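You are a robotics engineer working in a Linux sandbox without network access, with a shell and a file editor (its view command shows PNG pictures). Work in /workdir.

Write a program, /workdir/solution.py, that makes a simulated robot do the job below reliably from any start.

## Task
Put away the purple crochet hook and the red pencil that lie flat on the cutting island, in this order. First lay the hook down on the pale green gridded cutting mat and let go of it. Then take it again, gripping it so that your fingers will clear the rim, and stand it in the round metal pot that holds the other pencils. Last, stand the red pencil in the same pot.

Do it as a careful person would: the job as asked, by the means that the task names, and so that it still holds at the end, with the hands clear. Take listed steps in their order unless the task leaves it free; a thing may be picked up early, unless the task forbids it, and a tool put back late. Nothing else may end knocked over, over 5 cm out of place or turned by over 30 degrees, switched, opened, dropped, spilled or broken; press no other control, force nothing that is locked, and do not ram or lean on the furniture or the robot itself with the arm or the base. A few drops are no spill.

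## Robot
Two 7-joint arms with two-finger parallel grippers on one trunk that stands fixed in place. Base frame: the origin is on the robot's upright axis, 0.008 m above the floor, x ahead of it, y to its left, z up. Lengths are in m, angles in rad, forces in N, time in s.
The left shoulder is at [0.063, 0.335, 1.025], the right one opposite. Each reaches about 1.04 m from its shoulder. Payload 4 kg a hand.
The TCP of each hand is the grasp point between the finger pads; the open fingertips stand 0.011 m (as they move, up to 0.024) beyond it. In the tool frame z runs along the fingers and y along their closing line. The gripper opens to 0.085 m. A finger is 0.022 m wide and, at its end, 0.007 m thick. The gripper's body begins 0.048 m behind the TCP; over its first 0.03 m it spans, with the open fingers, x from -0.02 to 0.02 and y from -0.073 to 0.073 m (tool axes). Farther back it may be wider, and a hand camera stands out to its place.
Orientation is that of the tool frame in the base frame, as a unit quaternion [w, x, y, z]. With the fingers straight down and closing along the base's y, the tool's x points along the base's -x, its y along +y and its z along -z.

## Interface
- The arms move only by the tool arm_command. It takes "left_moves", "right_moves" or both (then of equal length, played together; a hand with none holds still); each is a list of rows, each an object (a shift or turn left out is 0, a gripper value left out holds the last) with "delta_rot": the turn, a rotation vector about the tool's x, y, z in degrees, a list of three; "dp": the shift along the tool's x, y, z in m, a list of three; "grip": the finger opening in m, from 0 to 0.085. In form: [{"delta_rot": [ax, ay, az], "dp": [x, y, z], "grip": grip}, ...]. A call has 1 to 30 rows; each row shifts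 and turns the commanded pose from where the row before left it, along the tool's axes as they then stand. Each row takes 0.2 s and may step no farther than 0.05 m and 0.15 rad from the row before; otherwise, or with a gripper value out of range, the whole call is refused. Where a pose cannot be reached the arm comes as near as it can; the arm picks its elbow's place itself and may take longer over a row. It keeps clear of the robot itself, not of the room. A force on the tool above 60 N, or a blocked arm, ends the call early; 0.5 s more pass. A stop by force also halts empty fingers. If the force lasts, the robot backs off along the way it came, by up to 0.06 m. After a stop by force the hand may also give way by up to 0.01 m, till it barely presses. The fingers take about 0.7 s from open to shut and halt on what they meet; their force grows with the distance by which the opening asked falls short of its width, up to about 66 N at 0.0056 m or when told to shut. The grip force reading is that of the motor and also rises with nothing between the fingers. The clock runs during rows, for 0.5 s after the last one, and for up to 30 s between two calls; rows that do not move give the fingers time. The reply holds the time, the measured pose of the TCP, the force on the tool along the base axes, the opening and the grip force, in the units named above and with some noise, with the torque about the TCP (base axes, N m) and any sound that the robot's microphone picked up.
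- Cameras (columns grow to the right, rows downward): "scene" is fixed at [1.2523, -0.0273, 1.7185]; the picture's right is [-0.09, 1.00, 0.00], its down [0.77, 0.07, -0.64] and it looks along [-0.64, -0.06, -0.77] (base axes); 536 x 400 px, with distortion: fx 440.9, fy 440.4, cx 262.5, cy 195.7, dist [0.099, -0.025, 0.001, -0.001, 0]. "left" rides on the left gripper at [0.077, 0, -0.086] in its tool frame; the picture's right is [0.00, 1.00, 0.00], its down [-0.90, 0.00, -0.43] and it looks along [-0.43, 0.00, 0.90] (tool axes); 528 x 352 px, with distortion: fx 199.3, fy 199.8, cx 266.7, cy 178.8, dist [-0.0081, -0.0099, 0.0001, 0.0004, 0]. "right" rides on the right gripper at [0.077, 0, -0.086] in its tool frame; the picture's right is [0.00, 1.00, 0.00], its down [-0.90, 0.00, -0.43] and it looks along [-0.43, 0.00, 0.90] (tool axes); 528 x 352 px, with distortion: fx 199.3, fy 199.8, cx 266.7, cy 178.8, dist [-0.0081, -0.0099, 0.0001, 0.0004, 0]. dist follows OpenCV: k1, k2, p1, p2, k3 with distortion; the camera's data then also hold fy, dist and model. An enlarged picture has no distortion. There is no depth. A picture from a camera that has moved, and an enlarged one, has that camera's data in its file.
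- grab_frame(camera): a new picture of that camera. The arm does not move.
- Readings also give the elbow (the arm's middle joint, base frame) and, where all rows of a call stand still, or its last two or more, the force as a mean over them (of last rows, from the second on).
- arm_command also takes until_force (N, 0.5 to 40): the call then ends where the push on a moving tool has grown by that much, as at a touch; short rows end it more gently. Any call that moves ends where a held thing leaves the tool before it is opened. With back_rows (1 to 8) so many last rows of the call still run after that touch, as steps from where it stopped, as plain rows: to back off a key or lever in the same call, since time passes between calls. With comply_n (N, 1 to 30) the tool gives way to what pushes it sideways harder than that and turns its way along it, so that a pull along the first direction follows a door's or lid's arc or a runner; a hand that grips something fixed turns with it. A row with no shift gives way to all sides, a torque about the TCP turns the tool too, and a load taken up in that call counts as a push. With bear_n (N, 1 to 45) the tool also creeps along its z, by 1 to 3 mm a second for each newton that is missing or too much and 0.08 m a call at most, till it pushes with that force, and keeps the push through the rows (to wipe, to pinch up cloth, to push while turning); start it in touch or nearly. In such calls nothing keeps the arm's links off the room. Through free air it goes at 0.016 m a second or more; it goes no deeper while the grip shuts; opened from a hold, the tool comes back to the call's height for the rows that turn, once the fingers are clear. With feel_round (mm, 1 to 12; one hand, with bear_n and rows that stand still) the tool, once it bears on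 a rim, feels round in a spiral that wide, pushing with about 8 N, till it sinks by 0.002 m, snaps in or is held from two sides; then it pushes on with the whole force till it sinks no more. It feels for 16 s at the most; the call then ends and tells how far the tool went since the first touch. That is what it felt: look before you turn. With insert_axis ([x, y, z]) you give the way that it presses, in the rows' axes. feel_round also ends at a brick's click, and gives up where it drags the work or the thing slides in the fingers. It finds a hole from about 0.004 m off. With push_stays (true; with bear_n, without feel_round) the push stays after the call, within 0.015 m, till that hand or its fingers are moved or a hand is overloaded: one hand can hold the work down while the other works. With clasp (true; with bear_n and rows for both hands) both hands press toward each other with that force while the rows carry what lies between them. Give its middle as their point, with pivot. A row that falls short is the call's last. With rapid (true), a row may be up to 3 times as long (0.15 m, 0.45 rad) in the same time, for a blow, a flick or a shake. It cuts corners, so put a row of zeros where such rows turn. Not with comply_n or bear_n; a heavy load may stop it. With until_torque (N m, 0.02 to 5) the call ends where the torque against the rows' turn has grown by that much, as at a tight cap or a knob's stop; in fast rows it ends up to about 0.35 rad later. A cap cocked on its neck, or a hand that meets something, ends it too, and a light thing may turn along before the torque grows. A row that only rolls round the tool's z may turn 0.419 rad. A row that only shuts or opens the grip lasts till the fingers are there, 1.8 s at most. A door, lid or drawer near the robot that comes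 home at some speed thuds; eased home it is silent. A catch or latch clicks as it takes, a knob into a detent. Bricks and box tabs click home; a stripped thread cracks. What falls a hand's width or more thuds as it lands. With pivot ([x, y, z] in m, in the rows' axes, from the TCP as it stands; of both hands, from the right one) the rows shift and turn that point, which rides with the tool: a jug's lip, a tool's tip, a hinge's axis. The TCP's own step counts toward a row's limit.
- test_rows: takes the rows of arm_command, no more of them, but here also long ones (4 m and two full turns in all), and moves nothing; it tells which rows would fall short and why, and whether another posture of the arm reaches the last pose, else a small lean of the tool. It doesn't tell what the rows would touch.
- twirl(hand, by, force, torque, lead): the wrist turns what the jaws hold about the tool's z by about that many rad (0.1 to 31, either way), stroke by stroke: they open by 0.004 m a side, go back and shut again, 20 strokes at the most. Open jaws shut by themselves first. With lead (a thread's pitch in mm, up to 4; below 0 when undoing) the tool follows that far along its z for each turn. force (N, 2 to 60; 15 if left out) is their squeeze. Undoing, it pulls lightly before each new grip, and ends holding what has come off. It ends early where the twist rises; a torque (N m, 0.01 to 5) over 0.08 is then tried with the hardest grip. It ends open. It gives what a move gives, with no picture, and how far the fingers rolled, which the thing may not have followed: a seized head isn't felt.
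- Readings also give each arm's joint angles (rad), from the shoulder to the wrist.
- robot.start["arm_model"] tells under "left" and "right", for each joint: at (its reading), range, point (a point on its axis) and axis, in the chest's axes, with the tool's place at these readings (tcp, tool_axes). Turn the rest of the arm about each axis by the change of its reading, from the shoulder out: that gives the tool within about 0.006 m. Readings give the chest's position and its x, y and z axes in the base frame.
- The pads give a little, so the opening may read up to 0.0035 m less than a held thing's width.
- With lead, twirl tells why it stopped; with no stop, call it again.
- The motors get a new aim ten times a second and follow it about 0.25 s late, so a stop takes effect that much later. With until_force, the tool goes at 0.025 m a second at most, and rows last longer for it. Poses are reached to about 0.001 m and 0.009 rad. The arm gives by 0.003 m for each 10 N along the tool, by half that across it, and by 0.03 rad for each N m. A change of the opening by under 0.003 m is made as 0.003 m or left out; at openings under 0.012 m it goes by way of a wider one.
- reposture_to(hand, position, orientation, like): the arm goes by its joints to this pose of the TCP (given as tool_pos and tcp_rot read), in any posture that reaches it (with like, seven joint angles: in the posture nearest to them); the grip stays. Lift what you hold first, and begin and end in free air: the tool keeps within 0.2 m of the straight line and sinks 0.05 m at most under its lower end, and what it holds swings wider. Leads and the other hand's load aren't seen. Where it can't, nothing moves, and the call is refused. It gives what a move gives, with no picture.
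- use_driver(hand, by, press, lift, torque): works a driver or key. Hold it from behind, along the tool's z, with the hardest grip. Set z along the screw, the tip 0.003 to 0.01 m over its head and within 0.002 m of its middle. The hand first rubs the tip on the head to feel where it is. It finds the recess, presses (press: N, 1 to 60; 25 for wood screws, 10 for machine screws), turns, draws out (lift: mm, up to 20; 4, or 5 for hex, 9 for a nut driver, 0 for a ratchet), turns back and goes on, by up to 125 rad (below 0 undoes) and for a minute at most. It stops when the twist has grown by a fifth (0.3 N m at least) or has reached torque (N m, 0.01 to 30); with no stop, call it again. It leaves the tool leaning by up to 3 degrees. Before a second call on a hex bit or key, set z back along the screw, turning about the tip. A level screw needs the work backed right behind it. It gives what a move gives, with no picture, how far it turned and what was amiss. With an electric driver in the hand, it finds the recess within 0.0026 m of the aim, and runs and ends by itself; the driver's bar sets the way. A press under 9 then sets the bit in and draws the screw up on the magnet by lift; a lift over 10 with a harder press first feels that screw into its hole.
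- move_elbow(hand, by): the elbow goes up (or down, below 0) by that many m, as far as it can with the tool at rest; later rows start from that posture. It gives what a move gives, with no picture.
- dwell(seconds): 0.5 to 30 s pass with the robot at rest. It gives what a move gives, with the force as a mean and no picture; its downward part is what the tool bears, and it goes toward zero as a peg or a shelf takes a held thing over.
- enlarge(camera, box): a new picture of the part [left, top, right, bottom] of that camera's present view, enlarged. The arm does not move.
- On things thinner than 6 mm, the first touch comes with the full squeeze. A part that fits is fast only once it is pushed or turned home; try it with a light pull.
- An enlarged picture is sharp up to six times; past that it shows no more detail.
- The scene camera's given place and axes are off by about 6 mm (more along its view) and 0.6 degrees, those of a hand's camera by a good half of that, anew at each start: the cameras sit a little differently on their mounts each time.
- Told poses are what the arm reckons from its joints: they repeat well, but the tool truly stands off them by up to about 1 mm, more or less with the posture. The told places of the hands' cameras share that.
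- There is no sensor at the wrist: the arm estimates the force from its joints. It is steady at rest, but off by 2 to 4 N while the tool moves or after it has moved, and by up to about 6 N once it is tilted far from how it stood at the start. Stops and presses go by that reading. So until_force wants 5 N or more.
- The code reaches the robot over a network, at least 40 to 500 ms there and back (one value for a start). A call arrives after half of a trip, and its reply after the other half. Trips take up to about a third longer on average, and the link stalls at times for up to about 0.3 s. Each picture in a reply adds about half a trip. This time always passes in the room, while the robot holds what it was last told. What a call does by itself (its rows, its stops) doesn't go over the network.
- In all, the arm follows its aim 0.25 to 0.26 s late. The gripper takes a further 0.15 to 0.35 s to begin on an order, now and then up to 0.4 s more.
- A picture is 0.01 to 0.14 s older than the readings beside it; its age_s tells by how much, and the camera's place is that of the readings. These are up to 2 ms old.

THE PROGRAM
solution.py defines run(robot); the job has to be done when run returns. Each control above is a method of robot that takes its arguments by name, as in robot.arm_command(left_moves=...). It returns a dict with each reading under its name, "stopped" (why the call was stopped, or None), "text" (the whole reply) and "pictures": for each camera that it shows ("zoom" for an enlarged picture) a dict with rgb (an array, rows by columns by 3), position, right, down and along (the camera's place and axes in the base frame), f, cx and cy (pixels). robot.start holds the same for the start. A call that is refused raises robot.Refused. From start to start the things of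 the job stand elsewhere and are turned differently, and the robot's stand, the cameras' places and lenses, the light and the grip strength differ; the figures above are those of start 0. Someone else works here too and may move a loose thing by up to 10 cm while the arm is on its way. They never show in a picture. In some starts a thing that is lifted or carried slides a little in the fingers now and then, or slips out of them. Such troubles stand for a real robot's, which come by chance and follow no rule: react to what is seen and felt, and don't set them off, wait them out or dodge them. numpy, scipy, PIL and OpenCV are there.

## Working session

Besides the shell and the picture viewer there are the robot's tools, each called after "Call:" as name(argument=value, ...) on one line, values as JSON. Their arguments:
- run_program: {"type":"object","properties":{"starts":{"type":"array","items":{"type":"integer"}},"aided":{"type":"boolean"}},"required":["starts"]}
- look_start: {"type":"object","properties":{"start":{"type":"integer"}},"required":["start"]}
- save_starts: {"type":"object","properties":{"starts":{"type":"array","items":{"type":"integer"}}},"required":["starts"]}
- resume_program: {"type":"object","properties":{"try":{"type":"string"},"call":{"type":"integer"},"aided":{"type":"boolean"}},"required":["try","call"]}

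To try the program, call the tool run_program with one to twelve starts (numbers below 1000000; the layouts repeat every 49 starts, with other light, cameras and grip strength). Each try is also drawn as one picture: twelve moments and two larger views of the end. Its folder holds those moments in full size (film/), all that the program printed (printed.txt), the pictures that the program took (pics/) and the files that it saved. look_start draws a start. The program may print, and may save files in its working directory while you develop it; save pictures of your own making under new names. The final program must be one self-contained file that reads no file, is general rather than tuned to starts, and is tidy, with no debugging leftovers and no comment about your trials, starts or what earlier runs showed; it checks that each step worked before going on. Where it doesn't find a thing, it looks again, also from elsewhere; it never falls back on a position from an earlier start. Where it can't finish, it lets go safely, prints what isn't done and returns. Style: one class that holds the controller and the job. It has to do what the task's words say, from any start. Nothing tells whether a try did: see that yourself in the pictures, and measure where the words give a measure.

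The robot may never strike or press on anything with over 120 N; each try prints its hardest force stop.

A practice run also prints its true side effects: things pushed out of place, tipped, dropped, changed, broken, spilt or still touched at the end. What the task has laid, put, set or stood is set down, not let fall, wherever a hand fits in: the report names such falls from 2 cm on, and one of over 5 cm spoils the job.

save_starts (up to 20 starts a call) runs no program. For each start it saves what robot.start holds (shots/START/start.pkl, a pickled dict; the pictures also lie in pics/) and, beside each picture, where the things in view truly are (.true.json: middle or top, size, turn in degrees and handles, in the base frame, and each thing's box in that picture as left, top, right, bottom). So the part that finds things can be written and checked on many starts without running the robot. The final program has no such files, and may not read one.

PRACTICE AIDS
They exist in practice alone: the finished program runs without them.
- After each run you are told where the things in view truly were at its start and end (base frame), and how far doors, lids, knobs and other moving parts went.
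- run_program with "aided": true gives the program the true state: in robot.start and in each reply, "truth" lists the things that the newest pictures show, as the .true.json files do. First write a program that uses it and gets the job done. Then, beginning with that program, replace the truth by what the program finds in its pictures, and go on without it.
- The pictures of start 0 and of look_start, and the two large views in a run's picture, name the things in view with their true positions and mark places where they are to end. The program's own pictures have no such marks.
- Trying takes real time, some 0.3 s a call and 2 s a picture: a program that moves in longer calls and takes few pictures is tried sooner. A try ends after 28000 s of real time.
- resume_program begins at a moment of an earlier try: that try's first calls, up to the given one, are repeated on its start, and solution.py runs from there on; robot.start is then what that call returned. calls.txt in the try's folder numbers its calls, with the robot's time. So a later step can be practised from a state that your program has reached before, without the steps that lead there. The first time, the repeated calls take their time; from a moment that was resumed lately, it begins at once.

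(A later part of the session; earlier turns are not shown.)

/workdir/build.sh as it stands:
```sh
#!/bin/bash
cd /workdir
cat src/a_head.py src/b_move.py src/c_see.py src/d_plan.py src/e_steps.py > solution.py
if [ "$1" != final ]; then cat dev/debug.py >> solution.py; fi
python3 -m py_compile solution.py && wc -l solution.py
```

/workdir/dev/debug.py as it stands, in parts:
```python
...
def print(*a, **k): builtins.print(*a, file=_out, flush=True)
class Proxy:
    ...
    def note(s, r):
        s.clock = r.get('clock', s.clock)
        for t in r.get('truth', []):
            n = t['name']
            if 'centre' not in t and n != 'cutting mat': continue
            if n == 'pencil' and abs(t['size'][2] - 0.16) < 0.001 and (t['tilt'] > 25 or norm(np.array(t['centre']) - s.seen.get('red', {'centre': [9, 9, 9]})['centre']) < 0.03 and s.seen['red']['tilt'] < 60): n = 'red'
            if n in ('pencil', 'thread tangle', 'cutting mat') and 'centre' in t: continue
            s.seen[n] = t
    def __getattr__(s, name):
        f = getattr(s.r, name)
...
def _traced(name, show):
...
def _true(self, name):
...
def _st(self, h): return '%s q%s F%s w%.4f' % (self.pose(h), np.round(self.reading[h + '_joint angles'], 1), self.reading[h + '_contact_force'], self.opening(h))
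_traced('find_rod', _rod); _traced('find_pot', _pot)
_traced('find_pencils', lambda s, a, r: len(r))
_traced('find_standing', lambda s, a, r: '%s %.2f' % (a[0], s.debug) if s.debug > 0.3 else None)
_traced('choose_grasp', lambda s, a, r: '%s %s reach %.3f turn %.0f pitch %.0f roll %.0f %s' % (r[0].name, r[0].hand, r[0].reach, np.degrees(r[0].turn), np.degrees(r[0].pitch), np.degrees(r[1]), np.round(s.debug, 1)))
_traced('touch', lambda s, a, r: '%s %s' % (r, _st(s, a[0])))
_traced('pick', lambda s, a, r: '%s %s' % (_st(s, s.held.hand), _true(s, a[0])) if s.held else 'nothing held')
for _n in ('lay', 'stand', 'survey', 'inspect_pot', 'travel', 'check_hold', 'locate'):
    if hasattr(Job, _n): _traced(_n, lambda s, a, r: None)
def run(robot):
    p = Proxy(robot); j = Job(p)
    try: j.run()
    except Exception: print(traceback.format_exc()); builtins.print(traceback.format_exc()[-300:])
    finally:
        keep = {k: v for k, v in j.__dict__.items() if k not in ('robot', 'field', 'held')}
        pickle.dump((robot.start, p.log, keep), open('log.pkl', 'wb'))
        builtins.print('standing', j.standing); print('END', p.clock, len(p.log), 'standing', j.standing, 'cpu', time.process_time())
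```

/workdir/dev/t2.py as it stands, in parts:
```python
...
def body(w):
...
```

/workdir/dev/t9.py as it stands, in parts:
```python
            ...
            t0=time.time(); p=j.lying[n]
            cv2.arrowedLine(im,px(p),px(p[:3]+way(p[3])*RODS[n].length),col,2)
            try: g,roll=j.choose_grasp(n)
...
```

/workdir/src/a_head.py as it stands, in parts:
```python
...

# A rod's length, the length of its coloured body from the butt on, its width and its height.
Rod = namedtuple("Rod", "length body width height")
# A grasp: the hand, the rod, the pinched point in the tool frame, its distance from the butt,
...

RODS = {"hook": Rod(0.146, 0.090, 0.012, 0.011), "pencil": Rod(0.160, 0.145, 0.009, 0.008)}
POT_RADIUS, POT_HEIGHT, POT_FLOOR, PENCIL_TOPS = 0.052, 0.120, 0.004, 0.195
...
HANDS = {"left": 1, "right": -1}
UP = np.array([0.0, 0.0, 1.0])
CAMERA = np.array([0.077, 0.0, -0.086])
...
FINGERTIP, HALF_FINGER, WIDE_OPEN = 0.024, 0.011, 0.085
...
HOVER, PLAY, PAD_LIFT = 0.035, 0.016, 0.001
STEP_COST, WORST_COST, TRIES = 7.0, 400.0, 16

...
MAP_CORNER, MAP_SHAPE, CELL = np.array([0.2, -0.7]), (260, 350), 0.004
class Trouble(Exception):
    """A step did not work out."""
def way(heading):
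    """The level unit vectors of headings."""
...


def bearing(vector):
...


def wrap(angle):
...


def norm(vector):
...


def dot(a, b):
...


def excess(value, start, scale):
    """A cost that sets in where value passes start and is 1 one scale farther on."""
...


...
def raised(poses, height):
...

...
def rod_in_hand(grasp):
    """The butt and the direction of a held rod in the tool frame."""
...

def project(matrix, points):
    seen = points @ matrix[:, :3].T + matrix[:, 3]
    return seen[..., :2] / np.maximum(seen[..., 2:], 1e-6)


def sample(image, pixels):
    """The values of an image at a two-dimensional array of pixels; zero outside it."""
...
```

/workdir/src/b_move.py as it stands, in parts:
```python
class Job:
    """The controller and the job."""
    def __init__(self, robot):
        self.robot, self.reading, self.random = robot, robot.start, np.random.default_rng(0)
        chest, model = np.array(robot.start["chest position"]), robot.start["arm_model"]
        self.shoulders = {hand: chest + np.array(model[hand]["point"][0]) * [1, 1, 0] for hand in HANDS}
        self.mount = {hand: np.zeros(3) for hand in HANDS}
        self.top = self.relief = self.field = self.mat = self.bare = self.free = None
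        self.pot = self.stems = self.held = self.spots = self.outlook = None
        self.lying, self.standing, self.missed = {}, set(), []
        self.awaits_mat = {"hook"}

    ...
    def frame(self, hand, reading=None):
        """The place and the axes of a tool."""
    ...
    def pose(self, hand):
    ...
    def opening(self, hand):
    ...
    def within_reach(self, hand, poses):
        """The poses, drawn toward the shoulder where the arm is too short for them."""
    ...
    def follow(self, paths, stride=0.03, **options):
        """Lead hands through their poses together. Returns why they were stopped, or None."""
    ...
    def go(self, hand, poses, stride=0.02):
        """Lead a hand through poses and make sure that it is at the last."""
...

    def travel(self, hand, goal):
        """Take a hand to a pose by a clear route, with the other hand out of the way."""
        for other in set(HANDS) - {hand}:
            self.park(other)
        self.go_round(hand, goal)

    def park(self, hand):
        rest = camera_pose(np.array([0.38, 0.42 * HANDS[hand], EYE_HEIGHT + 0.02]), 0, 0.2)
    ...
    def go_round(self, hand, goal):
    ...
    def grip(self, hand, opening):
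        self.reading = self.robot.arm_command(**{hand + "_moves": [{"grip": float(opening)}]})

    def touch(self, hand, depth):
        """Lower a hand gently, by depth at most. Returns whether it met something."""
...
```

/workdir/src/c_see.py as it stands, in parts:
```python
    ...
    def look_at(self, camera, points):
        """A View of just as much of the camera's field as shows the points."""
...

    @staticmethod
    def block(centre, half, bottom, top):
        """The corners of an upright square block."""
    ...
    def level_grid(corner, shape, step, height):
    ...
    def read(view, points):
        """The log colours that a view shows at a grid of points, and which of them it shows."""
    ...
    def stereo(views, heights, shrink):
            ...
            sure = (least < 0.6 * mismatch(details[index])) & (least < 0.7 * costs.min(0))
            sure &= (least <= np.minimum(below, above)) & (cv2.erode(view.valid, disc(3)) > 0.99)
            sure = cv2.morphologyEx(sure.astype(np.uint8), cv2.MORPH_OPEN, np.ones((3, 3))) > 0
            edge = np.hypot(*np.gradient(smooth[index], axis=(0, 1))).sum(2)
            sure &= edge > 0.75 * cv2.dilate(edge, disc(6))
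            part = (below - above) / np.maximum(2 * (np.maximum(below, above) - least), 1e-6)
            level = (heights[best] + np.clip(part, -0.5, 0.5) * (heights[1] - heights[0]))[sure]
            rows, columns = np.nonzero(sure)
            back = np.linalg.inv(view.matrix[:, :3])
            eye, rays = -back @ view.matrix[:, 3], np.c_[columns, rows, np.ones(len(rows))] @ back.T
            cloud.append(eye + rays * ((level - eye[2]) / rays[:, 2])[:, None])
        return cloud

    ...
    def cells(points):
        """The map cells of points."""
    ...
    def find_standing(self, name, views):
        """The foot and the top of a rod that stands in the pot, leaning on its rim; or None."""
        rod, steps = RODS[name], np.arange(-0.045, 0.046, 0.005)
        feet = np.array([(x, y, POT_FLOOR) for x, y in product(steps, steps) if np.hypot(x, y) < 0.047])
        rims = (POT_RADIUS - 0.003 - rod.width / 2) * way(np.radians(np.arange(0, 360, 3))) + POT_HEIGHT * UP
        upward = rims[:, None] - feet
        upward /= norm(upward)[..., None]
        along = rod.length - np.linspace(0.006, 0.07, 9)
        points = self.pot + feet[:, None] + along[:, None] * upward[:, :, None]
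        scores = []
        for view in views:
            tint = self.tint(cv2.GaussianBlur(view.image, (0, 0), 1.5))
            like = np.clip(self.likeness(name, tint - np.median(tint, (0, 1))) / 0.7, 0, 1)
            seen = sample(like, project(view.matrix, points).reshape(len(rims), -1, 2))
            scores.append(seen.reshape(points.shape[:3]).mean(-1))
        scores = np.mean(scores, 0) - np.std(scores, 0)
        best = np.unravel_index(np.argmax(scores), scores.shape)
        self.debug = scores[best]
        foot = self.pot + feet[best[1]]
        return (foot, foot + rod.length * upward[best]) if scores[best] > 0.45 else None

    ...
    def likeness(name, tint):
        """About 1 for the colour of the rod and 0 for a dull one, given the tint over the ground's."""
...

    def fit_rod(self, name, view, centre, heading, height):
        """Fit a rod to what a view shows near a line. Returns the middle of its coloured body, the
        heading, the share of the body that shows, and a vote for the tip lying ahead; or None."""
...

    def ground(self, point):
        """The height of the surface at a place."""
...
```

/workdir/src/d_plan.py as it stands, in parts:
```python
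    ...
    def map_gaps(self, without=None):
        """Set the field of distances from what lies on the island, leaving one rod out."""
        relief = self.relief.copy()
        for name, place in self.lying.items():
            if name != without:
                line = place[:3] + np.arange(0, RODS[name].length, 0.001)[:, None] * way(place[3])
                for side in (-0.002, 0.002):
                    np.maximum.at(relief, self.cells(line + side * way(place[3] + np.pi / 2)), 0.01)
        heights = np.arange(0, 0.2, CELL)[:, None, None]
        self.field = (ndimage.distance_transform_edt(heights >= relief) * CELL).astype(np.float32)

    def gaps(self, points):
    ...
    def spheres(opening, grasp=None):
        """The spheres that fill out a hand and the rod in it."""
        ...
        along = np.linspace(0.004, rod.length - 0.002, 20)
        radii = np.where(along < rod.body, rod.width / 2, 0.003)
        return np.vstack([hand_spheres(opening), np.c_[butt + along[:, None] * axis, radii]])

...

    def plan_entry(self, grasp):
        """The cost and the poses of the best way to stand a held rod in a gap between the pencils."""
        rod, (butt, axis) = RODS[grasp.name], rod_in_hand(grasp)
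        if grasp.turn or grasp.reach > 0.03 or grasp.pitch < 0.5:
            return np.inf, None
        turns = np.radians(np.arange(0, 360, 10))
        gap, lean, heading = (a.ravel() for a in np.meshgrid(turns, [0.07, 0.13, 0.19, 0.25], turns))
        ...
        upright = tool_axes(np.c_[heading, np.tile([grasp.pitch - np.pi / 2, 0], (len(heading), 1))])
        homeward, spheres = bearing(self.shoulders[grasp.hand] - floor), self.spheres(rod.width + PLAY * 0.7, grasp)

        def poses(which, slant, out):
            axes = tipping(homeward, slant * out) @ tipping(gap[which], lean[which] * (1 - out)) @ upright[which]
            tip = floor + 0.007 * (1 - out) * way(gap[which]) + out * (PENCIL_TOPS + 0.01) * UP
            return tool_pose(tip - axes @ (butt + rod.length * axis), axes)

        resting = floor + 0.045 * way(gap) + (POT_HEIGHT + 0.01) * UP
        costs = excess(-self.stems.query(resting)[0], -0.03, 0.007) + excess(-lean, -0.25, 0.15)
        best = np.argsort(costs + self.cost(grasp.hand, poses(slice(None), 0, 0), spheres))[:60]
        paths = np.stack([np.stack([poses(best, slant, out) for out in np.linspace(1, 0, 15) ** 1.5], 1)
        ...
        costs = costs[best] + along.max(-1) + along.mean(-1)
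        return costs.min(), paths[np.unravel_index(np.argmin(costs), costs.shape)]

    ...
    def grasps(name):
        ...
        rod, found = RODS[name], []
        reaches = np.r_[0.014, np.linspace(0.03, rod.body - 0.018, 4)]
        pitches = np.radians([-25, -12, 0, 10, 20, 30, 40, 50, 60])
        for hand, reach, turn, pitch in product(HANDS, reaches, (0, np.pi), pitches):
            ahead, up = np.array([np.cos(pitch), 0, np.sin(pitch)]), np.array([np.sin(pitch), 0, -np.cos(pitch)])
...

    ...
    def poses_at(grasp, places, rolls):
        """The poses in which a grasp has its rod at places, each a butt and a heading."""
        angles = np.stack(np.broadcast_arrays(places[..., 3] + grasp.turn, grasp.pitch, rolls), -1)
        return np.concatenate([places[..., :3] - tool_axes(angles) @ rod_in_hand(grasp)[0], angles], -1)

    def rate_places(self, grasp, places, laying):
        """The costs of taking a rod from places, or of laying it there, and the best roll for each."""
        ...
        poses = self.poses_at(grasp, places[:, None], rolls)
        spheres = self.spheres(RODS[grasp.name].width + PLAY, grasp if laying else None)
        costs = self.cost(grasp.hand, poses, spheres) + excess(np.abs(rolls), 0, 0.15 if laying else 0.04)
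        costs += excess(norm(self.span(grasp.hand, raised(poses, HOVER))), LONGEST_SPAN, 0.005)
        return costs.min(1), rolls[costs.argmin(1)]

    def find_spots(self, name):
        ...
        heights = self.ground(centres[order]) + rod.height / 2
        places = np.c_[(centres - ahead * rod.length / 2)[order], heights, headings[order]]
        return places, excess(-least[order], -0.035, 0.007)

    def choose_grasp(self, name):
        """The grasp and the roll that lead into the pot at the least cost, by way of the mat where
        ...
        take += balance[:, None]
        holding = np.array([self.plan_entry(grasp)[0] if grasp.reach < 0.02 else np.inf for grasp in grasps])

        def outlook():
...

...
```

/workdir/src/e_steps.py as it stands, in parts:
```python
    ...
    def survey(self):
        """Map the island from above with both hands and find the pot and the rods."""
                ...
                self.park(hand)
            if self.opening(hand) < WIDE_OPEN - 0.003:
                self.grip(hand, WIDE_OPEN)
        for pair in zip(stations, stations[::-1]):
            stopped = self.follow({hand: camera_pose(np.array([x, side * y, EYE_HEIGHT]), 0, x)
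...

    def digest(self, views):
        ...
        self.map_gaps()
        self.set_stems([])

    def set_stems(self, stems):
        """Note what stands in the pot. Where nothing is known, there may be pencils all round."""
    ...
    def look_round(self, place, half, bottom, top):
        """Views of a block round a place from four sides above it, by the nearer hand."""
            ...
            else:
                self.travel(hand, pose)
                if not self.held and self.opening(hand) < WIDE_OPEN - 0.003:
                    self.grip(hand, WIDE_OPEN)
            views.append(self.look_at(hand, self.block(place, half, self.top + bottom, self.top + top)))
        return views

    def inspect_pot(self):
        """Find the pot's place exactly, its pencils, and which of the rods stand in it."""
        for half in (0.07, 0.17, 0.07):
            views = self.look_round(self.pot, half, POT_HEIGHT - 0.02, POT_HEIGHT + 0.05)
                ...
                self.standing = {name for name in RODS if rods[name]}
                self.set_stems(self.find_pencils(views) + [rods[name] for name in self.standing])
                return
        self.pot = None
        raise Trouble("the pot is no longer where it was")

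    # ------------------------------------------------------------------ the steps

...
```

View /workdir/view/a.jpg

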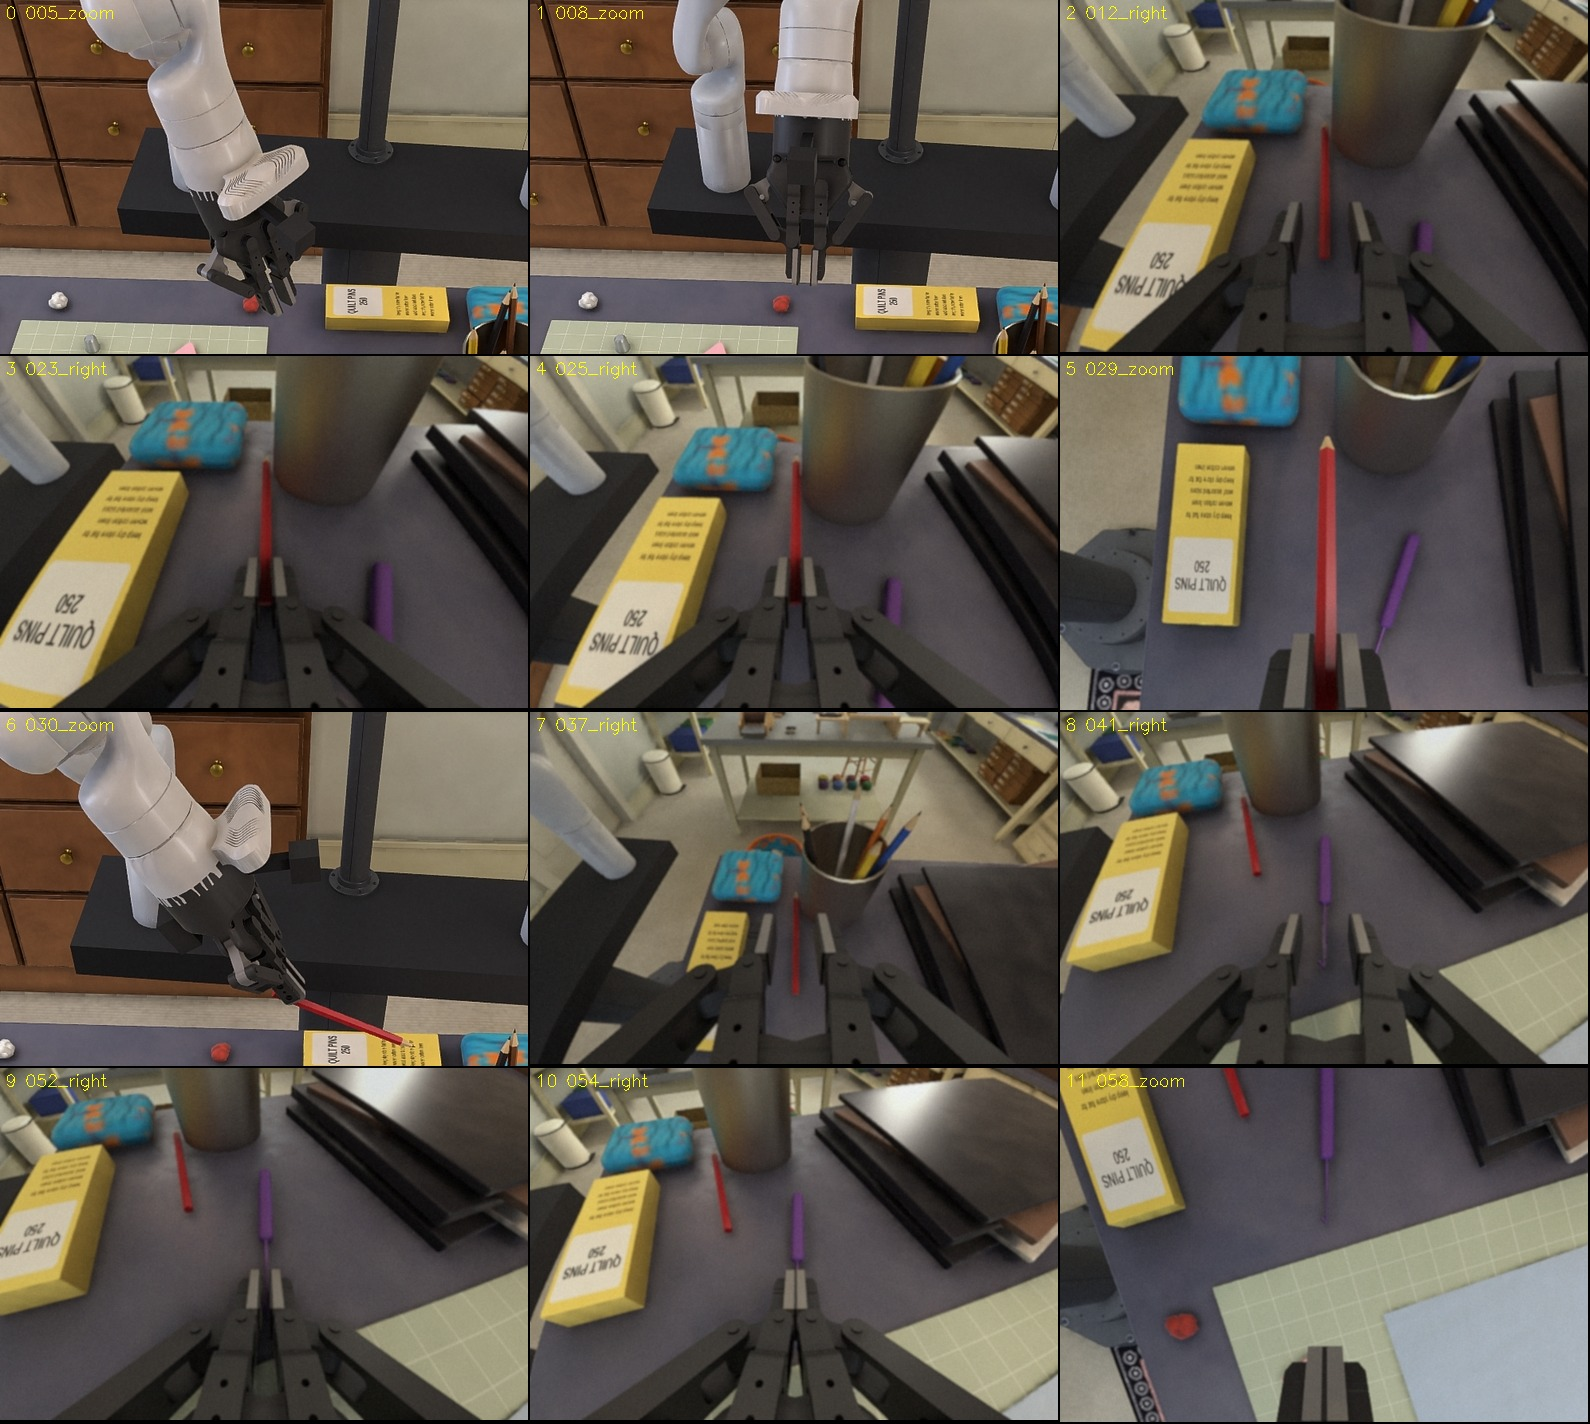

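```bash
cd /workdir && python3 - <<'E'
s=open('src/a_head.py').read()
s=s.replace('''# A rod's length, the length of its coloured body from the butt on, its width and its height.
Rod = namedtuple("Rod", "length body width height")''','''# A rod's length, the length, width and height of its coloured body from the butt on, the width
# of the neck beyond that, and how far from the butt it can be gripped.
Rod = namedtuple("Rod", "length body width height neck reaches")''')
s=s.replace('''RODS = {"hook": Rod(0.146, 0.090, 0.012, 0.011), "pencil": Rod(0.160, 0.145, 0.009, 0.008)}''','''RODS = {"hook": Rod(0.146, 0.090, 0.012, 0.011, 0.006, (0.014, 0.03, 0.05, 0.072, 0.132)),
        "pencil": Rod(0.160, 0.145, 0.009, 0.008, 0.006, (0.014, 0.04, 0.075, 0.11, 0.136))}''')
s=s.replace('''def project(''','''def thickness(grasp):
    rod = RODS[grasp.name]
    return rod.width if grasp.reach < rod.body else rod.neck


def along_rod(place, distances):
    """Points on a rod whose place is its butt followed by its heading and its slope."""
    ahead = np.cos(place[4]) * way(place[3]) + np.sin(place[4]) * UP
    return place[:3] + np.asarray(distances)[..., None] * ahead


def project(''')
open('src/a_head.py','w').write(s)

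s=open('src/c_see.py').read()
a=s.index('    def fit_rod('); b=s.index('    def ground(')
s=s[:a]+'''    def fit_rod(self, name, view, line):
        """Fit a rod to what a view shows near a line through the middle of its coloured body. Returns
        that line, the share of the body that shows, and a vote for the tip lying ahead; or None."""
        rod, step = RODS[name], 0.0005
        along, across = np.arange(-0.17, 0.17, step), np.arange(-0.018, 0.0181, step)
        inside, span = np.abs(across) < 0.33 * rod.width, round(rod.body / step)
        flanks = [np.abs(across - side * (rod.width / 2 + 0.005)) < 0.002 for side in (-1, 1)]
        for _ in range(3):
            left = way(line[3] + np.pi / 2)
            image, valid = self.read(view, along_rod(line, along)[:, None] + across[:, None] * left)
            near = valid & (np.abs(along) < rod.body * 0.7)[:, None] & (np.abs(across) > rod.width * 0.7)
            if near.sum() < 200:
                return None
            image = cv2.GaussianBlur(image, (0, 0), 1.2)
            like = self.likeness(name, self.tint(image) - np.median(self.tint(image)[near], 0)) * valid
            known = valid[:, inside].all(1)
            ground = np.minimum(*(like[:, flank].mean(1) for flank in flanks))
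            profile = ndimage.gaussian_filter1d(like[:, inside].mean(1) - np.maximum(ground, 0), 2)
            full = np.percentile(profile[np.abs(along) < rod.body / 2], 85)
            if full < 0.35:
                return None
            gain = known * np.clip(profile / full - 0.55, -0.3, 0.3)
            slide = along[np.argmax(ndimage.uniform_filter1d(gain, span) - 0.02 * np.abs(along))]
            hits = (np.abs(along - slide) < rod.body / 2) & (gain > 0)
            if hits.sum() < 40:
                return None
            weight = np.maximum(like[hits] - 0.4 * full, 1e-6) * (np.abs(across) < rod.width)
            skew, offset = np.polyfit(along[hits] - slide, weight @ across / weight.sum(1), 1)
            line = np.r_[along_rod(line, slide) + offset * left, line[3] + np.arctan(skew), line[4]]
        beyond = np.abs(along - slide) - rod.body / 2
        if np.mean(gain[(beyond > 0.012) & (beyond < 0.035)] > 0) > 0.3:
            return None
        if (weight > 0.15 * full).sum(1).mean() * step > rod.width * 1.6:
            return None
        soft = cv2.blur(image, (3, 5))
        ridge = np.minimum(norm(soft[:, 8:-8] - soft[:, :-16]), norm(soft[:, 8:-8] - soft[:, 16:]))
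        ridge = ridge[:, np.abs(across[8:-8]) < 0.003]
        tips = [(beyond > 0.004) & (beyond < 0.7 * (rod.length - rod.body)) & (side * (along - slide) > 0)
                & valid[:, np.abs(across) < 0.007].all(1) for side in (-1, 1)]
        marks = [np.median(ridge[tip], 0).max() if tip.sum() > 5 else 0.12 for tip in tips]
        return line, hits.sum() / span, marks[1] - marks[0]

    def streaks(self, name, view, near):
        """The lines of the streaks of a rod's colour that a view shows on the top."""
        corner, shape = (MAP_CORNER, (693, 933)) if near is None else (near[:2] - 0.3, (400, 400))
        grid = self.level_grid(corner, shape, 0.0015, self.top + RODS[name].height / 2)
        image, valid = self.read(view, grid)
        if not valid.any():
            return
        tint = self.tint(cv2.GaussianBlur(image, (0, 0), 1))
        labels = ndimage.label(valid & (self.likeness(name, tint - np.median(tint[valid], 0)) > 0.45))[0]
        for label, box in enumerate(ndimage.find_objects(labels), 1):
            points = grid[box][labels[box] == label]
            if 50 < len(points) < 1500:
                spread, axes = np.linalg.eigh(np.cov(points[:, :2].T))
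                if spread[1] > 0.008 ** 2 and spread[0] < 0.006 ** 2:
                    centre = points.mean(0)
                    yield np.r_[centre[:2], self.ground(centre) + RODS[name].height / 2, bearing(axes[:, 1]), 0]

    def without_pot(self, view):
        """The view without what the pot hides."""
        ring = self.pot + POT_RADIUS * way(np.radians(np.arange(0, 360, 15)))
        points, valid = np.vstack([ring, ring + POT_HEIGHT * UP]), view.valid.copy()
        if (points @ view.matrix[2, :3] + view.matrix[2, 3]).min() > 0.02:
            cv2.fillPoly(valid, [cv2.convexHull(project(view.matrix, points).astype(np.int32))], 0)
        return view._replace(valid=valid)

    def find_rod(self, name, views, near=None):
        """Where a rod lies, as the place of its butt followed by its heading and slope; or None."""
        rod, views = RODS[name], [self.without_pot(view) for view in views]
        tries = [(view, line) for view in views for line in self.streaks(name, view, near)]
        for last in (False, False, True):
            fits = [(self.fit_rod(name, view, line), view) for view, line in tries]
            fits = [(*fit, self.eye(view)) for fit, view in fits if fit and fit[1] > 0.5]
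            if not fits:
                return None
            lines, shares, votes, eyes = map(np.array, zip(*fits))
            alike = (norm(lines[:, None, :3] - lines[:, :3]) < 0.025) & (
                np.abs(np.sin(lines[:, None, 3] - lines[:, 3])) < 0.2)
            best = np.argmax(alike @ shares ** 12)
            kept, turned = alike[best], np.sign(np.cos(lines[:, 3] - lines[best, 3]))
            weights = shares ** 12 * kept / (shares ** 12 @ kept)
            ahead = (weights * turned) @ way(lines[:, 3]) * np.sign((weights * turned) @ votes + 1e-9)
            slope = lines[best, 4] * np.sign(ahead @ way(lines[best, 3]))
            line = np.r_[weights @ lines[:, :3], bearing(ahead), slope]
            if not last:
                line = self.lift_line(rod, line, lines[kept], eyes[kept])
                tries = [(view, line) for view in views]
        self.debug = kept.sum(), len(fits), shares[kept].max(), (weights * turned) @ votes
        return np.r_[along_rod(line, -rod.body / 2), line[3:]] if shares[kept].max() > 0.6 else None

    def lift_line(self, rod, line, sights, eyes):
        """A rod's line, lifted off the ground where its sights from several eyes cross above it."""
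        normals = np.array([np.cross(along_rod(sight, 1) - sight[:3], sight[:3] - eye)
                            for sight, eye in zip(sights, eyes)])
        normals /= norm(normals)[:, None]
        free, ends = np.array([way(line[3] + np.pi / 2), UP]), along_rod(line, [-rod.body / 2, rod.body / 2])
        if len(eyes) < 2 or np.linalg.svd(normals @ free.T, compute_uv=False)[1] < 0.1:
            return line
        ends += [np.linalg.lstsq(normals @ free.T, dot(normals, eyes - end), rcond=None)[0] @ free for end in ends]
        lowest = self.ground(ends) + rod.height / 2
        if (ends[:, 2] - lowest).max() < 0.008:
            return np.r_[line[:2], lowest.max(), line[3], 0]
        ends[:, 2] = np.maximum(ends[:, 2], lowest)
        ahead = ends[1] - ends[0]
        return np.r_[ends.mean(0), bearing(ahead), np.arcsin(ahead[2] / norm(ahead))]

    @staticmethod
    def eye(view):
        return -np.linalg.solve(view.matrix[:, :3], view.matrix[:, 3])

    def measure_hold(self, grasp):
        """The grasp as its hand's camera shows it, from the ways in which the body's ends are seen."""
        rod, (tcp, axes), eye = RODS[grasp.name], self.frame(grasp.hand), CAMERA + self.mount[grasp.hand]
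        angles, across = np.arange(-1.1, 0.26, 0.002), np.linspace(-0.0015, 0.0015, 5)
        strip = (eye * [1, 0, 1] + 0.16 * np.c_[np.sin(angles), 0 * angles, np.cos(angles)])[:, None]
        strip = tcp + (strip + across[:, None] * [0, 1, 0]) @ axes.T
        view = self.look_at(grasp.hand, strip[:, 2])
        tint = self.tint(cv2.GaussianBlur(view.image, (0, 0), 1))
        like = self.likeness(grasp.name, tint - np.median(tint[view.valid > 0], 0))
        profile = sample(like, project(view.matrix, strip)).mean(1)
        full = np.percentile(profile, 92)
        if full < 0.3:
            return grasp
        gained = np.cumsum(np.clip(profile / full - 0.5, -0.25, 0.25)) * 0.002
        slides, tilts = np.meshgrid(np.arange(-0.03, 0.0301, 0.0005), np.arange(-1, 1.001, 0.01))
        pitches, reaches = grasp.pitch + tilts, grasp.reach + slides
        ahead = np.cos(grasp.turn) * np.dstack([np.cos(pitches), np.sin(pitches)])
        corners = [(grasp.point - eye)[::2] + (end - reaches)[..., None] * ahead
                   + side * 0.4 * rod.height * ahead[..., ::-1] * [1, -1]
                   for end, side in product((0, rod.body), (-1, 1))]
        seen = np.array([np.arctan2(corner[..., 0], corner[..., 1]) for corner in corners])
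        scores = np.interp(seen.max(0), angles, gained) - np.interp(seen.min(0), angles, gained)
        scores -= 0.1 * np.abs(slides) + 0.012 * np.abs(tilts)
        best = np.unravel_index(np.argmax(scores), scores.shape)
        self.debug = full, slides[best] * 1000, np.degrees(tilts[best])
        return grasp._replace(reach=reaches[best], pitch=pitches[best])

'''+s[b:]
s=s.replace('''            back = np.linalg.inv(view.matrix[:, :3])
            eye, rays = -back @ view.matrix[:, 3], np.c_[columns, rows, np.ones(len(rows))] @ back.T
''','''            eye, rays = cls.eye(view), np.c_[columns, rows, np.ones(len(rows))] @ np.linalg.inv(view.matrix[:, :3]).T
''').replace('''    @staticmethod
    def stereo(views,''','''    @classmethod
    def stereo(cls, views,''')
s=s.replace('''        along = rod.length - np.linspace(0.006, 0.07, 9)
        points = self.pot + feet[:, None] + along[:, None] * upward[:, :, None]
''','''        along = np.linspace(0.02, rod.length - 0.02, 16)
        points = self.pot + feet[:, None] + along[:, None] * upward[:, :, None]
''').replace('''            scores.append(seen.reshape(points.shape[:3]).mean(-1))
        scores = np.mean(scores, 0) - np.std(scores, 0)
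        best''','''            seen = seen.reshape(points.shape[:3])
            scores.append([seen[..., along < rod.body].mean(-1), seen[..., rod.length - along < rod.body].mean(-1)])
        scores = np.mean(scores, 0).max(0)
        best''')
open('src/c_see.py','w').write(s)

s=open('src/d_plan.py').read()
a=s.index('        relief = self.relief.copy()'); b=s.index('        heights = np.arange(0, 0.2, CELL)')
s=s[:a]+'''        relief = self.relief.copy()
        for name, place in self.lying.items():
            line = along_rod(place, np.arange(0, RODS[name].length, 0.001))[:, None]
            strip = line + np.arange(-0.024, 0.025, 0.002)[:, None] * way(place[3] + np.pi / 2)
            if name != without:
                np.maximum.at(relief, self.cells(strip[:, 11:14]), strip[:, 11:14, 2] - self.top + 0.005)
            elif line[..., 2].min() > self.top + 0.02:
                np.minimum.at(relief, self.cells(strip), strip[..., 2] - self.top - 0.014)
'''+s[b:]
s=s.replace("radii = np.where(along < rod.body, rod.width / 2, 0.003)","radii = np.where(along < rod.body, rod.width, rod.neck) / 2")
s=s.replace('''        if grasp.turn or grasp.reach > 0.03 or grasp.pitch < 0.5:
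            return np.inf, None
''','''        end = butt if grasp.turn else butt + rod.length * axis
        if norm(end - grasp.point) < POT_HEIGHT or grasp.pitch < 0.5 or grasp.turn not in ENDS[grasp.name]:
            return np.inf, None
''').replace("self.spheres(rod.width + PLAY * 0.7, grasp)","self.spheres(thickness(grasp) + PLAY * 0.7, grasp)")
s=s.replace("axes @ (butt + rod.length * axis), axes)","axes @ end, axes)")
s=s.replace("0.007 * (1 - out) * way(gap[which])","0.009 * (1 - out) * way(gap[which])").replace("excess(-lean, -0.25, 0.15)","excess(-lean, -0.25, 0.08)")
s=s.replace("        reaches = np.r_[0.014, np.linspace(0.03, rod.body - 0.018, 4)]\n","").replace("product(HANDS, reaches,","product(HANDS, rod.reaches,")
s=s.replace('''each a butt and a heading."""
        angles = np.stack(np.broadcast_arrays(places[..., 3] + grasp.turn, grasp.pitch, rolls), -1)''','''each a butt, a heading and a slope."""
        pitch = grasp.pitch + places[..., 4] * np.cos(grasp.turn)
        angles = np.stack(np.broadcast_arrays(places[..., 3] + grasp.turn, pitch, rolls), -1)''')
s=s.replace("self.spheres(RODS[grasp.name].width + PLAY, grasp if","self.spheres(thickness(grasp) + PLAY, grasp if")
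s=s.replace("        return costs.min(1), rolls","        costs += excess(np.abs(poses[..., 4] - 0.3), 0.76, 0.02)\n        return costs.min(1), rolls")
s=s.replace("heights, headings[order]]","heights, headings[order], 0 * heights]")
s=s.replace("self.plan_entry(grasp)[0] if grasp.reach < 0.02 else np.inf for","self.plan_entry(grasp)[0] for")
open('src/d_plan.py','w').write(s)

s=open('src/e_steps.py').read()
a=s.index('    # ------------------------------------------------------------------ the steps')
s=s[:a]+'''    def locate(self, name):
        """Look for a rod round where it was last, then in the pot, then all over the island."""
        place = self.last_seen.pop(name, None)
        if place is not None:
            place = self.find_rod(name, self.look_round(place, 0.2, 0, 0.03), place)
        if place is not None and norm(along_rod(place, RODS[name].length / 2)[:2] - self.pot[:2]) > POT_RADIUS:
            self.lying[name] = place
            return
        self.inspect_pot()
        if name not in self.standing:
            self.survey()
            if name not in self.lying:
                raise Trouble(f"the {name} was not found")

    def lose(self, name, near):
        """Forget where a rod is, except roughly."""
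        self.lying.pop(name, None)
        self.held, self.last_seen[name] = None, near[:3]

    # ------------------------------------------------------------------ the steps

    def hover(self, hand, pose, *heights):
        return self.within_reach(hand, np.array([raised(pose, height) for height in heights]))

    def check_hold(self):
        """Make sure that the rod is still between the fingers, and note how it lies there now."""
        if self.opening(self.held.hand) < 0.003:
            raise Trouble(f"the {self.held.name} has slipped out")
        self.held = self.measure_hold(self.held)

    def pick(self, name):
        """Grip a rod that lies flat and lift it a little."""
        grasp, roll = self.choose_grasp(name)
        hand, rod, place = grasp.hand, RODS[name], self.lying[name]
        self.travel(hand, self.hover(hand, self.poses_at(grasp, place, roll), HOVER)[0], thickness(grasp) + PLAY)
        ends = along_rod(place, [-0.03, rod.length + 0.02])
        view = self.look_at(hand, np.vstack([self.block(end, 0.025, end[2], end[2]) for end in ends]))
        fit = self.fit_rod(name, self.without_pot(view), np.r_[along_rod(place, rod.body / 2), place[3:]])
        seen = fit and np.r_[along_rod(fit[0], -rod.body / 2), fit[0][3:]]
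        self.debug = fit and (seen, fit[1], fit[2])
        self.lose(name, ends.mean(0))
        if not fit or fit[1] < 0.5 or norm(seen[:2] - place[:2]) > 0.012 or abs(seen[3] - place[3]) > 0.1:
            raise Trouble(f"the {name} has moved")
        self.go(hand, self.hover(hand, self.poses_at(grasp, seen, roll), HOVER - 0.01, 0.01), 0.01)
        if self.touch(hand, 0.017 if seen[4] == 0 else 0.013):
            self.go(hand, raised(self.pose(hand), PAD_LIFT))
        self.grip(hand, 0)
        if not 0.003 < self.opening(hand) < rod.width + 0.003:
            raise Trouble(f"the grip missed the {name}")
        self.held = grasp
        self.go(hand, self.hover(hand, self.pose(hand), HOVER), 0.01)

    def lay(self, spot, roll):
        """Lay the held rod down at a spot and let go of it."""
        hand, name = self.held.hand, self.held.name
        self.travel(hand, self.hover(hand, self.poses_at(self.held, spot, roll), HOVER)[0])
        self.check_hold()
        self.go(hand, self.hover(hand, self.poses_at(self.held, spot, roll), HOVER - 0.01, 0.012), 0.01)
        if not self.touch(hand, 0.022):
            raise Trouble(f"there is nothing to lay the {name} on")
        self.go(hand, raised(self.pose(hand), PAD_LIFT + PLAY / 2 * abs(np.sin(roll))))
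        self.grip(hand, self.opening(hand) + PLAY)
        self.held, self.lying[name] = None, spot
        self.go(hand, self.hover(hand, self.pose(hand), HOVER), 0.01)
        if self.mat[self.cells(spot)]:
            self.awaits_mat.discard(name)

    def stand(self, path):
        """Lead the held rod into the pot, set it down and let go of it."""
        hand, name = self.held.hand, self.held.name
        self.travel(hand, path[0])
        self.check_hold()
        cost, path = self.plan_entry(self.held, path[0])
        self.debug = cost, path
        if cost > WORST_COST / 8:
            raise Trouble(f"the {name} has shifted in the fingers")
        self.go(hand, np.vstack([path[:-4], raised(path[-1], 0.016)]), 0.008)
        self.touch(hand, 0.022)
        self.grip(hand, self.opening(hand) + PLAY * 0.7)
        self.lose(name, self.pot)
        self.go(hand, path[-3:5:-1], 0.008)
        self.inspect_pot()

    def put_down(self):
        """Take the held rod into the pot, or else to the spot from which it goes there best."""
        self.check_hold()
        cost, path = (np.inf, None) if self.held.name in self.awaits_mat else self.plan_entry(self.held)
        costs, rolls = self.rate_places(self.held, self.spots, True)
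        best = np.argmin(costs + self.outlook)
        if cost < costs[best] + self.outlook[best]:
            self.stand(path)
        else:
            self.lay(self.spots[best], rolls[best])

    def recover(self):
        """After trouble, note a rod that was lost and take low hands up from the top."""
        if self.held and self.opening(self.held.hand) < 0.003:
            self.lose(self.held.name, self.pose(self.held.hand))
        for hand in HANDS:
            if not self.held and self.opening(hand) < 0.015:
                self.grip(hand, self.opening(hand) + PLAY)
            if self.top and self.pose(hand)[2] < self.top + 0.05:
                self.follow({hand: self.hover(hand, self.pose(hand), HOVER)}, 0.01)

    def advance(self, name):
        """Take the next step toward having a rod stand in the pot."""
        if self.held:
            self.put_down()
        elif self.pot is None:
            self.survey()
        elif not self.inspected:
            self.inspect_pot()
        elif name not in self.lying:
            self.locate(name)
        else:
            self.pick(name)

    def run(self):
        for name in RODS:
            for _ in range(TRIES):
                if name in self.standing:
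                    break
                try:
                    self.advance(name)
                except (Trouble, self.robot.Refused) as trouble:
                    print(trouble)
                    self.recover()
        for hand in HANDS:
            self.park(hand)


def run(robot):
    Job(robot).run()
'''
s=s.replace('''        self.set_stems([])
''','''        self.set_stems([])
        self.inspected = False
''').replace('''[rods[name] for name in self.standing])
''','''[rods[name] for name in self.standing])
                self.inspected = True
''').replace('''                self.travel(hand, pose)
                if not self.held and self.opening(hand) < WIDE_OPEN - 0.003:
                    self.grip(hand, WIDE_OPEN)
''','''                self.travel(hand, pose)
                if not self.held:
                    self.grip(hand, WIDE_OPEN)
''').replace('''            if self.opening(hand) < WIDE_OPEN - 0.003:
                self.grip(hand, WIDE_OPEN)
''','''            self.grip(hand, WIDE_OPEN)
''').replace("for half in (0.07, 0.17, 0.07):","for half in (0.062, 0.17, 0.062):")
open('src/e_steps.py','w').write(s)

s=open('src/b_move.py').read()
s=s.replace('''        self.lying, self.standing, self.missed = {}, set(), []
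        self.awaits_mat = {"hook"}''','''        self.lying, self.last_seen, self.standing, self.missed = {}, {}, set(), []
        self.awaits_mat, self.inspected = {"hook"}, False''')
s=s.replace('''    def travel(self, hand, goal):''','''    def travel(self, hand, goal, opening=None):''').replace('''            self.park(other)
        self.go_round(hand, goal)''','''            self.park(other)
        if opening:
            self.grip(hand, opening)
        self.go_round(hand, goal)''')
s=s.replace('''        self.reading = self.robot.arm_command(**{hand + "_moves": [{"grip": float(opening)}]})''','''        if abs(opening - self.opening(hand)) > 0.002:
            self.reading = self.robot.arm_command(**{hand + "_moves": [{"grip": float(opening)}]})''')
open('src/b_move.py','w').write(s)

s=open('src/d_plan.py').read()
s=s.replace('''    def plan_entry(self, grasp):
        """The cost and the poses of the best way to stand a held rod in a gap between the pencils."""''','''    def plan_entry(self, grasp, start=None):
        """The cost and the poses of the best way to stand a held rod in a gap between the pencils,
        from about a start pose if one is given."""''')
s=s.replace('''        best = np.argsort(costs + self.cost(''','''        if start is not None:
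            costs += excess(np.abs(wrap(heading - start[3])), 0.5, 0.1)
        best = np.argsort(costs + self.cost(''')
s=s.replace('''        return costs.min(), paths[''','''        if start is not None:
            costs += excess(norm(paths[..., 0, :3] - start[:3]) + 0.1 * norm(wrap(paths[..., 0, 3:] - start[3:])), 0.01, 0.03)
        return costs.min(), paths[''')
open('src/d_plan.py','w').write(s)
s=open('src/a_head.py').read()
s=s.replace("STEP_COST, WORST_COST, TRIES = 7.0, 400.0, 16","STEP_COST, WORST_COST, TRIES = 7.0, 400.0, 24\nENDS = {\"hook\": (np.pi,), \"pencil\": (0, np.pi)}")
open('src/a_head.py','w').write(s)

s=open('dev/debug.py').read()
s=s.replace("            s.seen[n] = t\n","""            old = s.seen.get(n)
            if old and 'centre' in t and 'centre' in old and norm(np.array(t['centre']) - old['centre']) > 0.004 and (n not in ('red', 'crochet hook') or not s.job.held and 'stand' not in s.tag and 'lay' not in s.tag) and 'portfolio' not in n and 'book' not in n:
                print('[%d %.0f] MOVED' % (len(s.log) + 1, s.clock), n, old['centre'], old.get('yaw'), '->', t['centre'], t.get('yaw'), t.get('tilt'), s.tag)
            s.seen[n] = t
""")
s=s.replace("p = Proxy(robot); j = Job(p)","p = Proxy(robot); j = p.job = Job(p)")
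s=s.replace("and (t['tilt'] > 25 or norm(np.array(t['centre']) - s.seen.get('red', {'centre': [9, 9, 9]})['centre']) < 0.03 and s.seen['red']['tilt'] < 60)","and (t['tilt'] > 25 or 'pencil pot' in s.seen and 'white' in s.seen and norm(np.array(t['centre']) - s.seen['white']['centre']) > 0.012)")
s=s.replace("            if n in ('pencil', 'thread","            if n == 'pencil' and abs(t['size'][2] - 0.16) < 0.001: n = 'white'\n            if n in ('pencil', 'thread")
s=s.replace("_traced('find_pencils'","""def _hold(self, a, r):
    t = _true(self, r.name); o = ''
    if t:
        tcp, ax = self.frame(r.hand); b, d = rod_in_hand(r); c = (t[0] - tcp) @ ax - (b + d * RODS[r.name].length / 2)
        o = 'centre err along %.1f across %.1f y %.1f' % (1000 * c @ d, 1000 * c @ np.cross(d, [0, 1, 0]), 1000 * c[1])
    return '%s w%.4f reach %.4f pitch %.1f %s %s' % (r.name, self.opening(r.hand), r.reach, np.degrees(r.pitch), np.round(self.debug, 2) if r is not a[0] else 'UNSEEN', o)
_traced('measure_hold', _hold)
def _stand(self, a, r):
    for n, k in (('hook', 'crochet hook'), ('pencil', 'red')):
        t = self.robot.seen.get(k)
        if n in self.standing and t: print('   FINAL', n, ((np.array(t['centre']) - self.robot.seen['pencil pot']['centre']) * 1000).round(), 'span', round(t['foot_top_z'][1] - t['foot_top_z'][0], 3), t['tilt'])
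_traced('stand', _stand)
_traced('find_pencils'""").replace("for _n in ('lay', 'stand',","for _n in ('lay', 'recover',")
s=s.replace("_traced('touch', lambda s, a, r: '%s %s' % (r, _st(s, a[0])))","_traced('touch', lambda s, a, r: '%s %s' % (r, _st(s, a[0])) + (' cost %.1f dz %.1f' % (s.debug[0], 1000 * (s.pose(a[0])[2] - s.debug[1][-1][2])) if 'stand' in s.robot.tag else ''))")
s=s.replace("_traced('pick', lambda s, a, r: '%s %s' % (_st(s, s.held.hand), _true(s, a[0])) if s.held else 'nothing held')","_traced('pick', lambda s, a, r: None)")
open('dev/debug.py','w').write(s)
E
./build.sh; sed -i 's/px(p\[:3\]+way(p\[3\])\*RODS\[n\].length)/px(along_rod(p,RODS[n].length))/; s/print(.START.,s,o)/print("START",s,o,{n:(np.round(1000*(along_rod(p,RODS[n].length\/2)-T[n][0]),1),p[4]) for n,p in j.lying.items()})/' dev/t9.py; python3 dev/t9.py 22 2 | cut -c1-200
```

```text
1220 solution.py
START 22 [0.01, 0.3] {'hook': (array([-1. ,  0.5, -1.1]), np.float64(0.0)), 'pencil': (array([-3.2,  3.2, -0.6]), np.float64(0.0))}
  hook left reach 0.014 turn 0 pitch 30 roll 0 cost 1.5 then 24.8 (229 spots 3.6s) -> lay [ 0.79  0.32  0.93 -1.78  0.  ] roll -20 cost 7.4
  hook right reach 0.132 turn 180 pitch 50 roll 0 cost 2.1 then 5.2 (228 spots 3.9s) -> pot 5.2 gap hand 4.3 rod 9.9 [260. -47.   0.]
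  pencil right reach 0.014 turn 180 pitch 20 roll 4 cost 15.5 then 37.7 (193 spots 6.3s) -> lay [ 0.88 -0.13  0.93  2.85  0.  ] roll -20 cost 17.6
  pencil right reach 0.136 turn 180 pitch 40 roll 0 cost 0.4 then 5.0 (185 spots 6.5s) -> pot 5.0 gap hand 6.7 rod 11.4 [260. -57.  -0.]
START 2 [0.07, 0.24] {'hook': (array([ 0.6,  1.2, -0.5]), np.float64(0.0)), 'pencil': (array([-0.1, -0.4, -1. ]), np.float64(0.0))}
  hook right reach 0.050 turn 180 pitch 60 roll 0 cost 1.7 then 13.9 (244 spots 4.4s) -> lay [ 0.85 -0.18  0.94 -3.14  0.  ] roll 0 cost 0.0
  hook left reach 0.132 turn 180 pitch 60 roll 0 cost 0.1 then 4.5 (250 spots 4.5s) -> pot 4.5 gap hand 6.5 rod 9.4 [130. -37.  -1.]
  pencil right reach 0.014 turn 0 pitch 50 roll 0 cost 0.2 then 1.7 (199 spots 7.5s) -> pot 1.7 gap hand 10.7 rod 8.5 [259. -52.  -7.]
```

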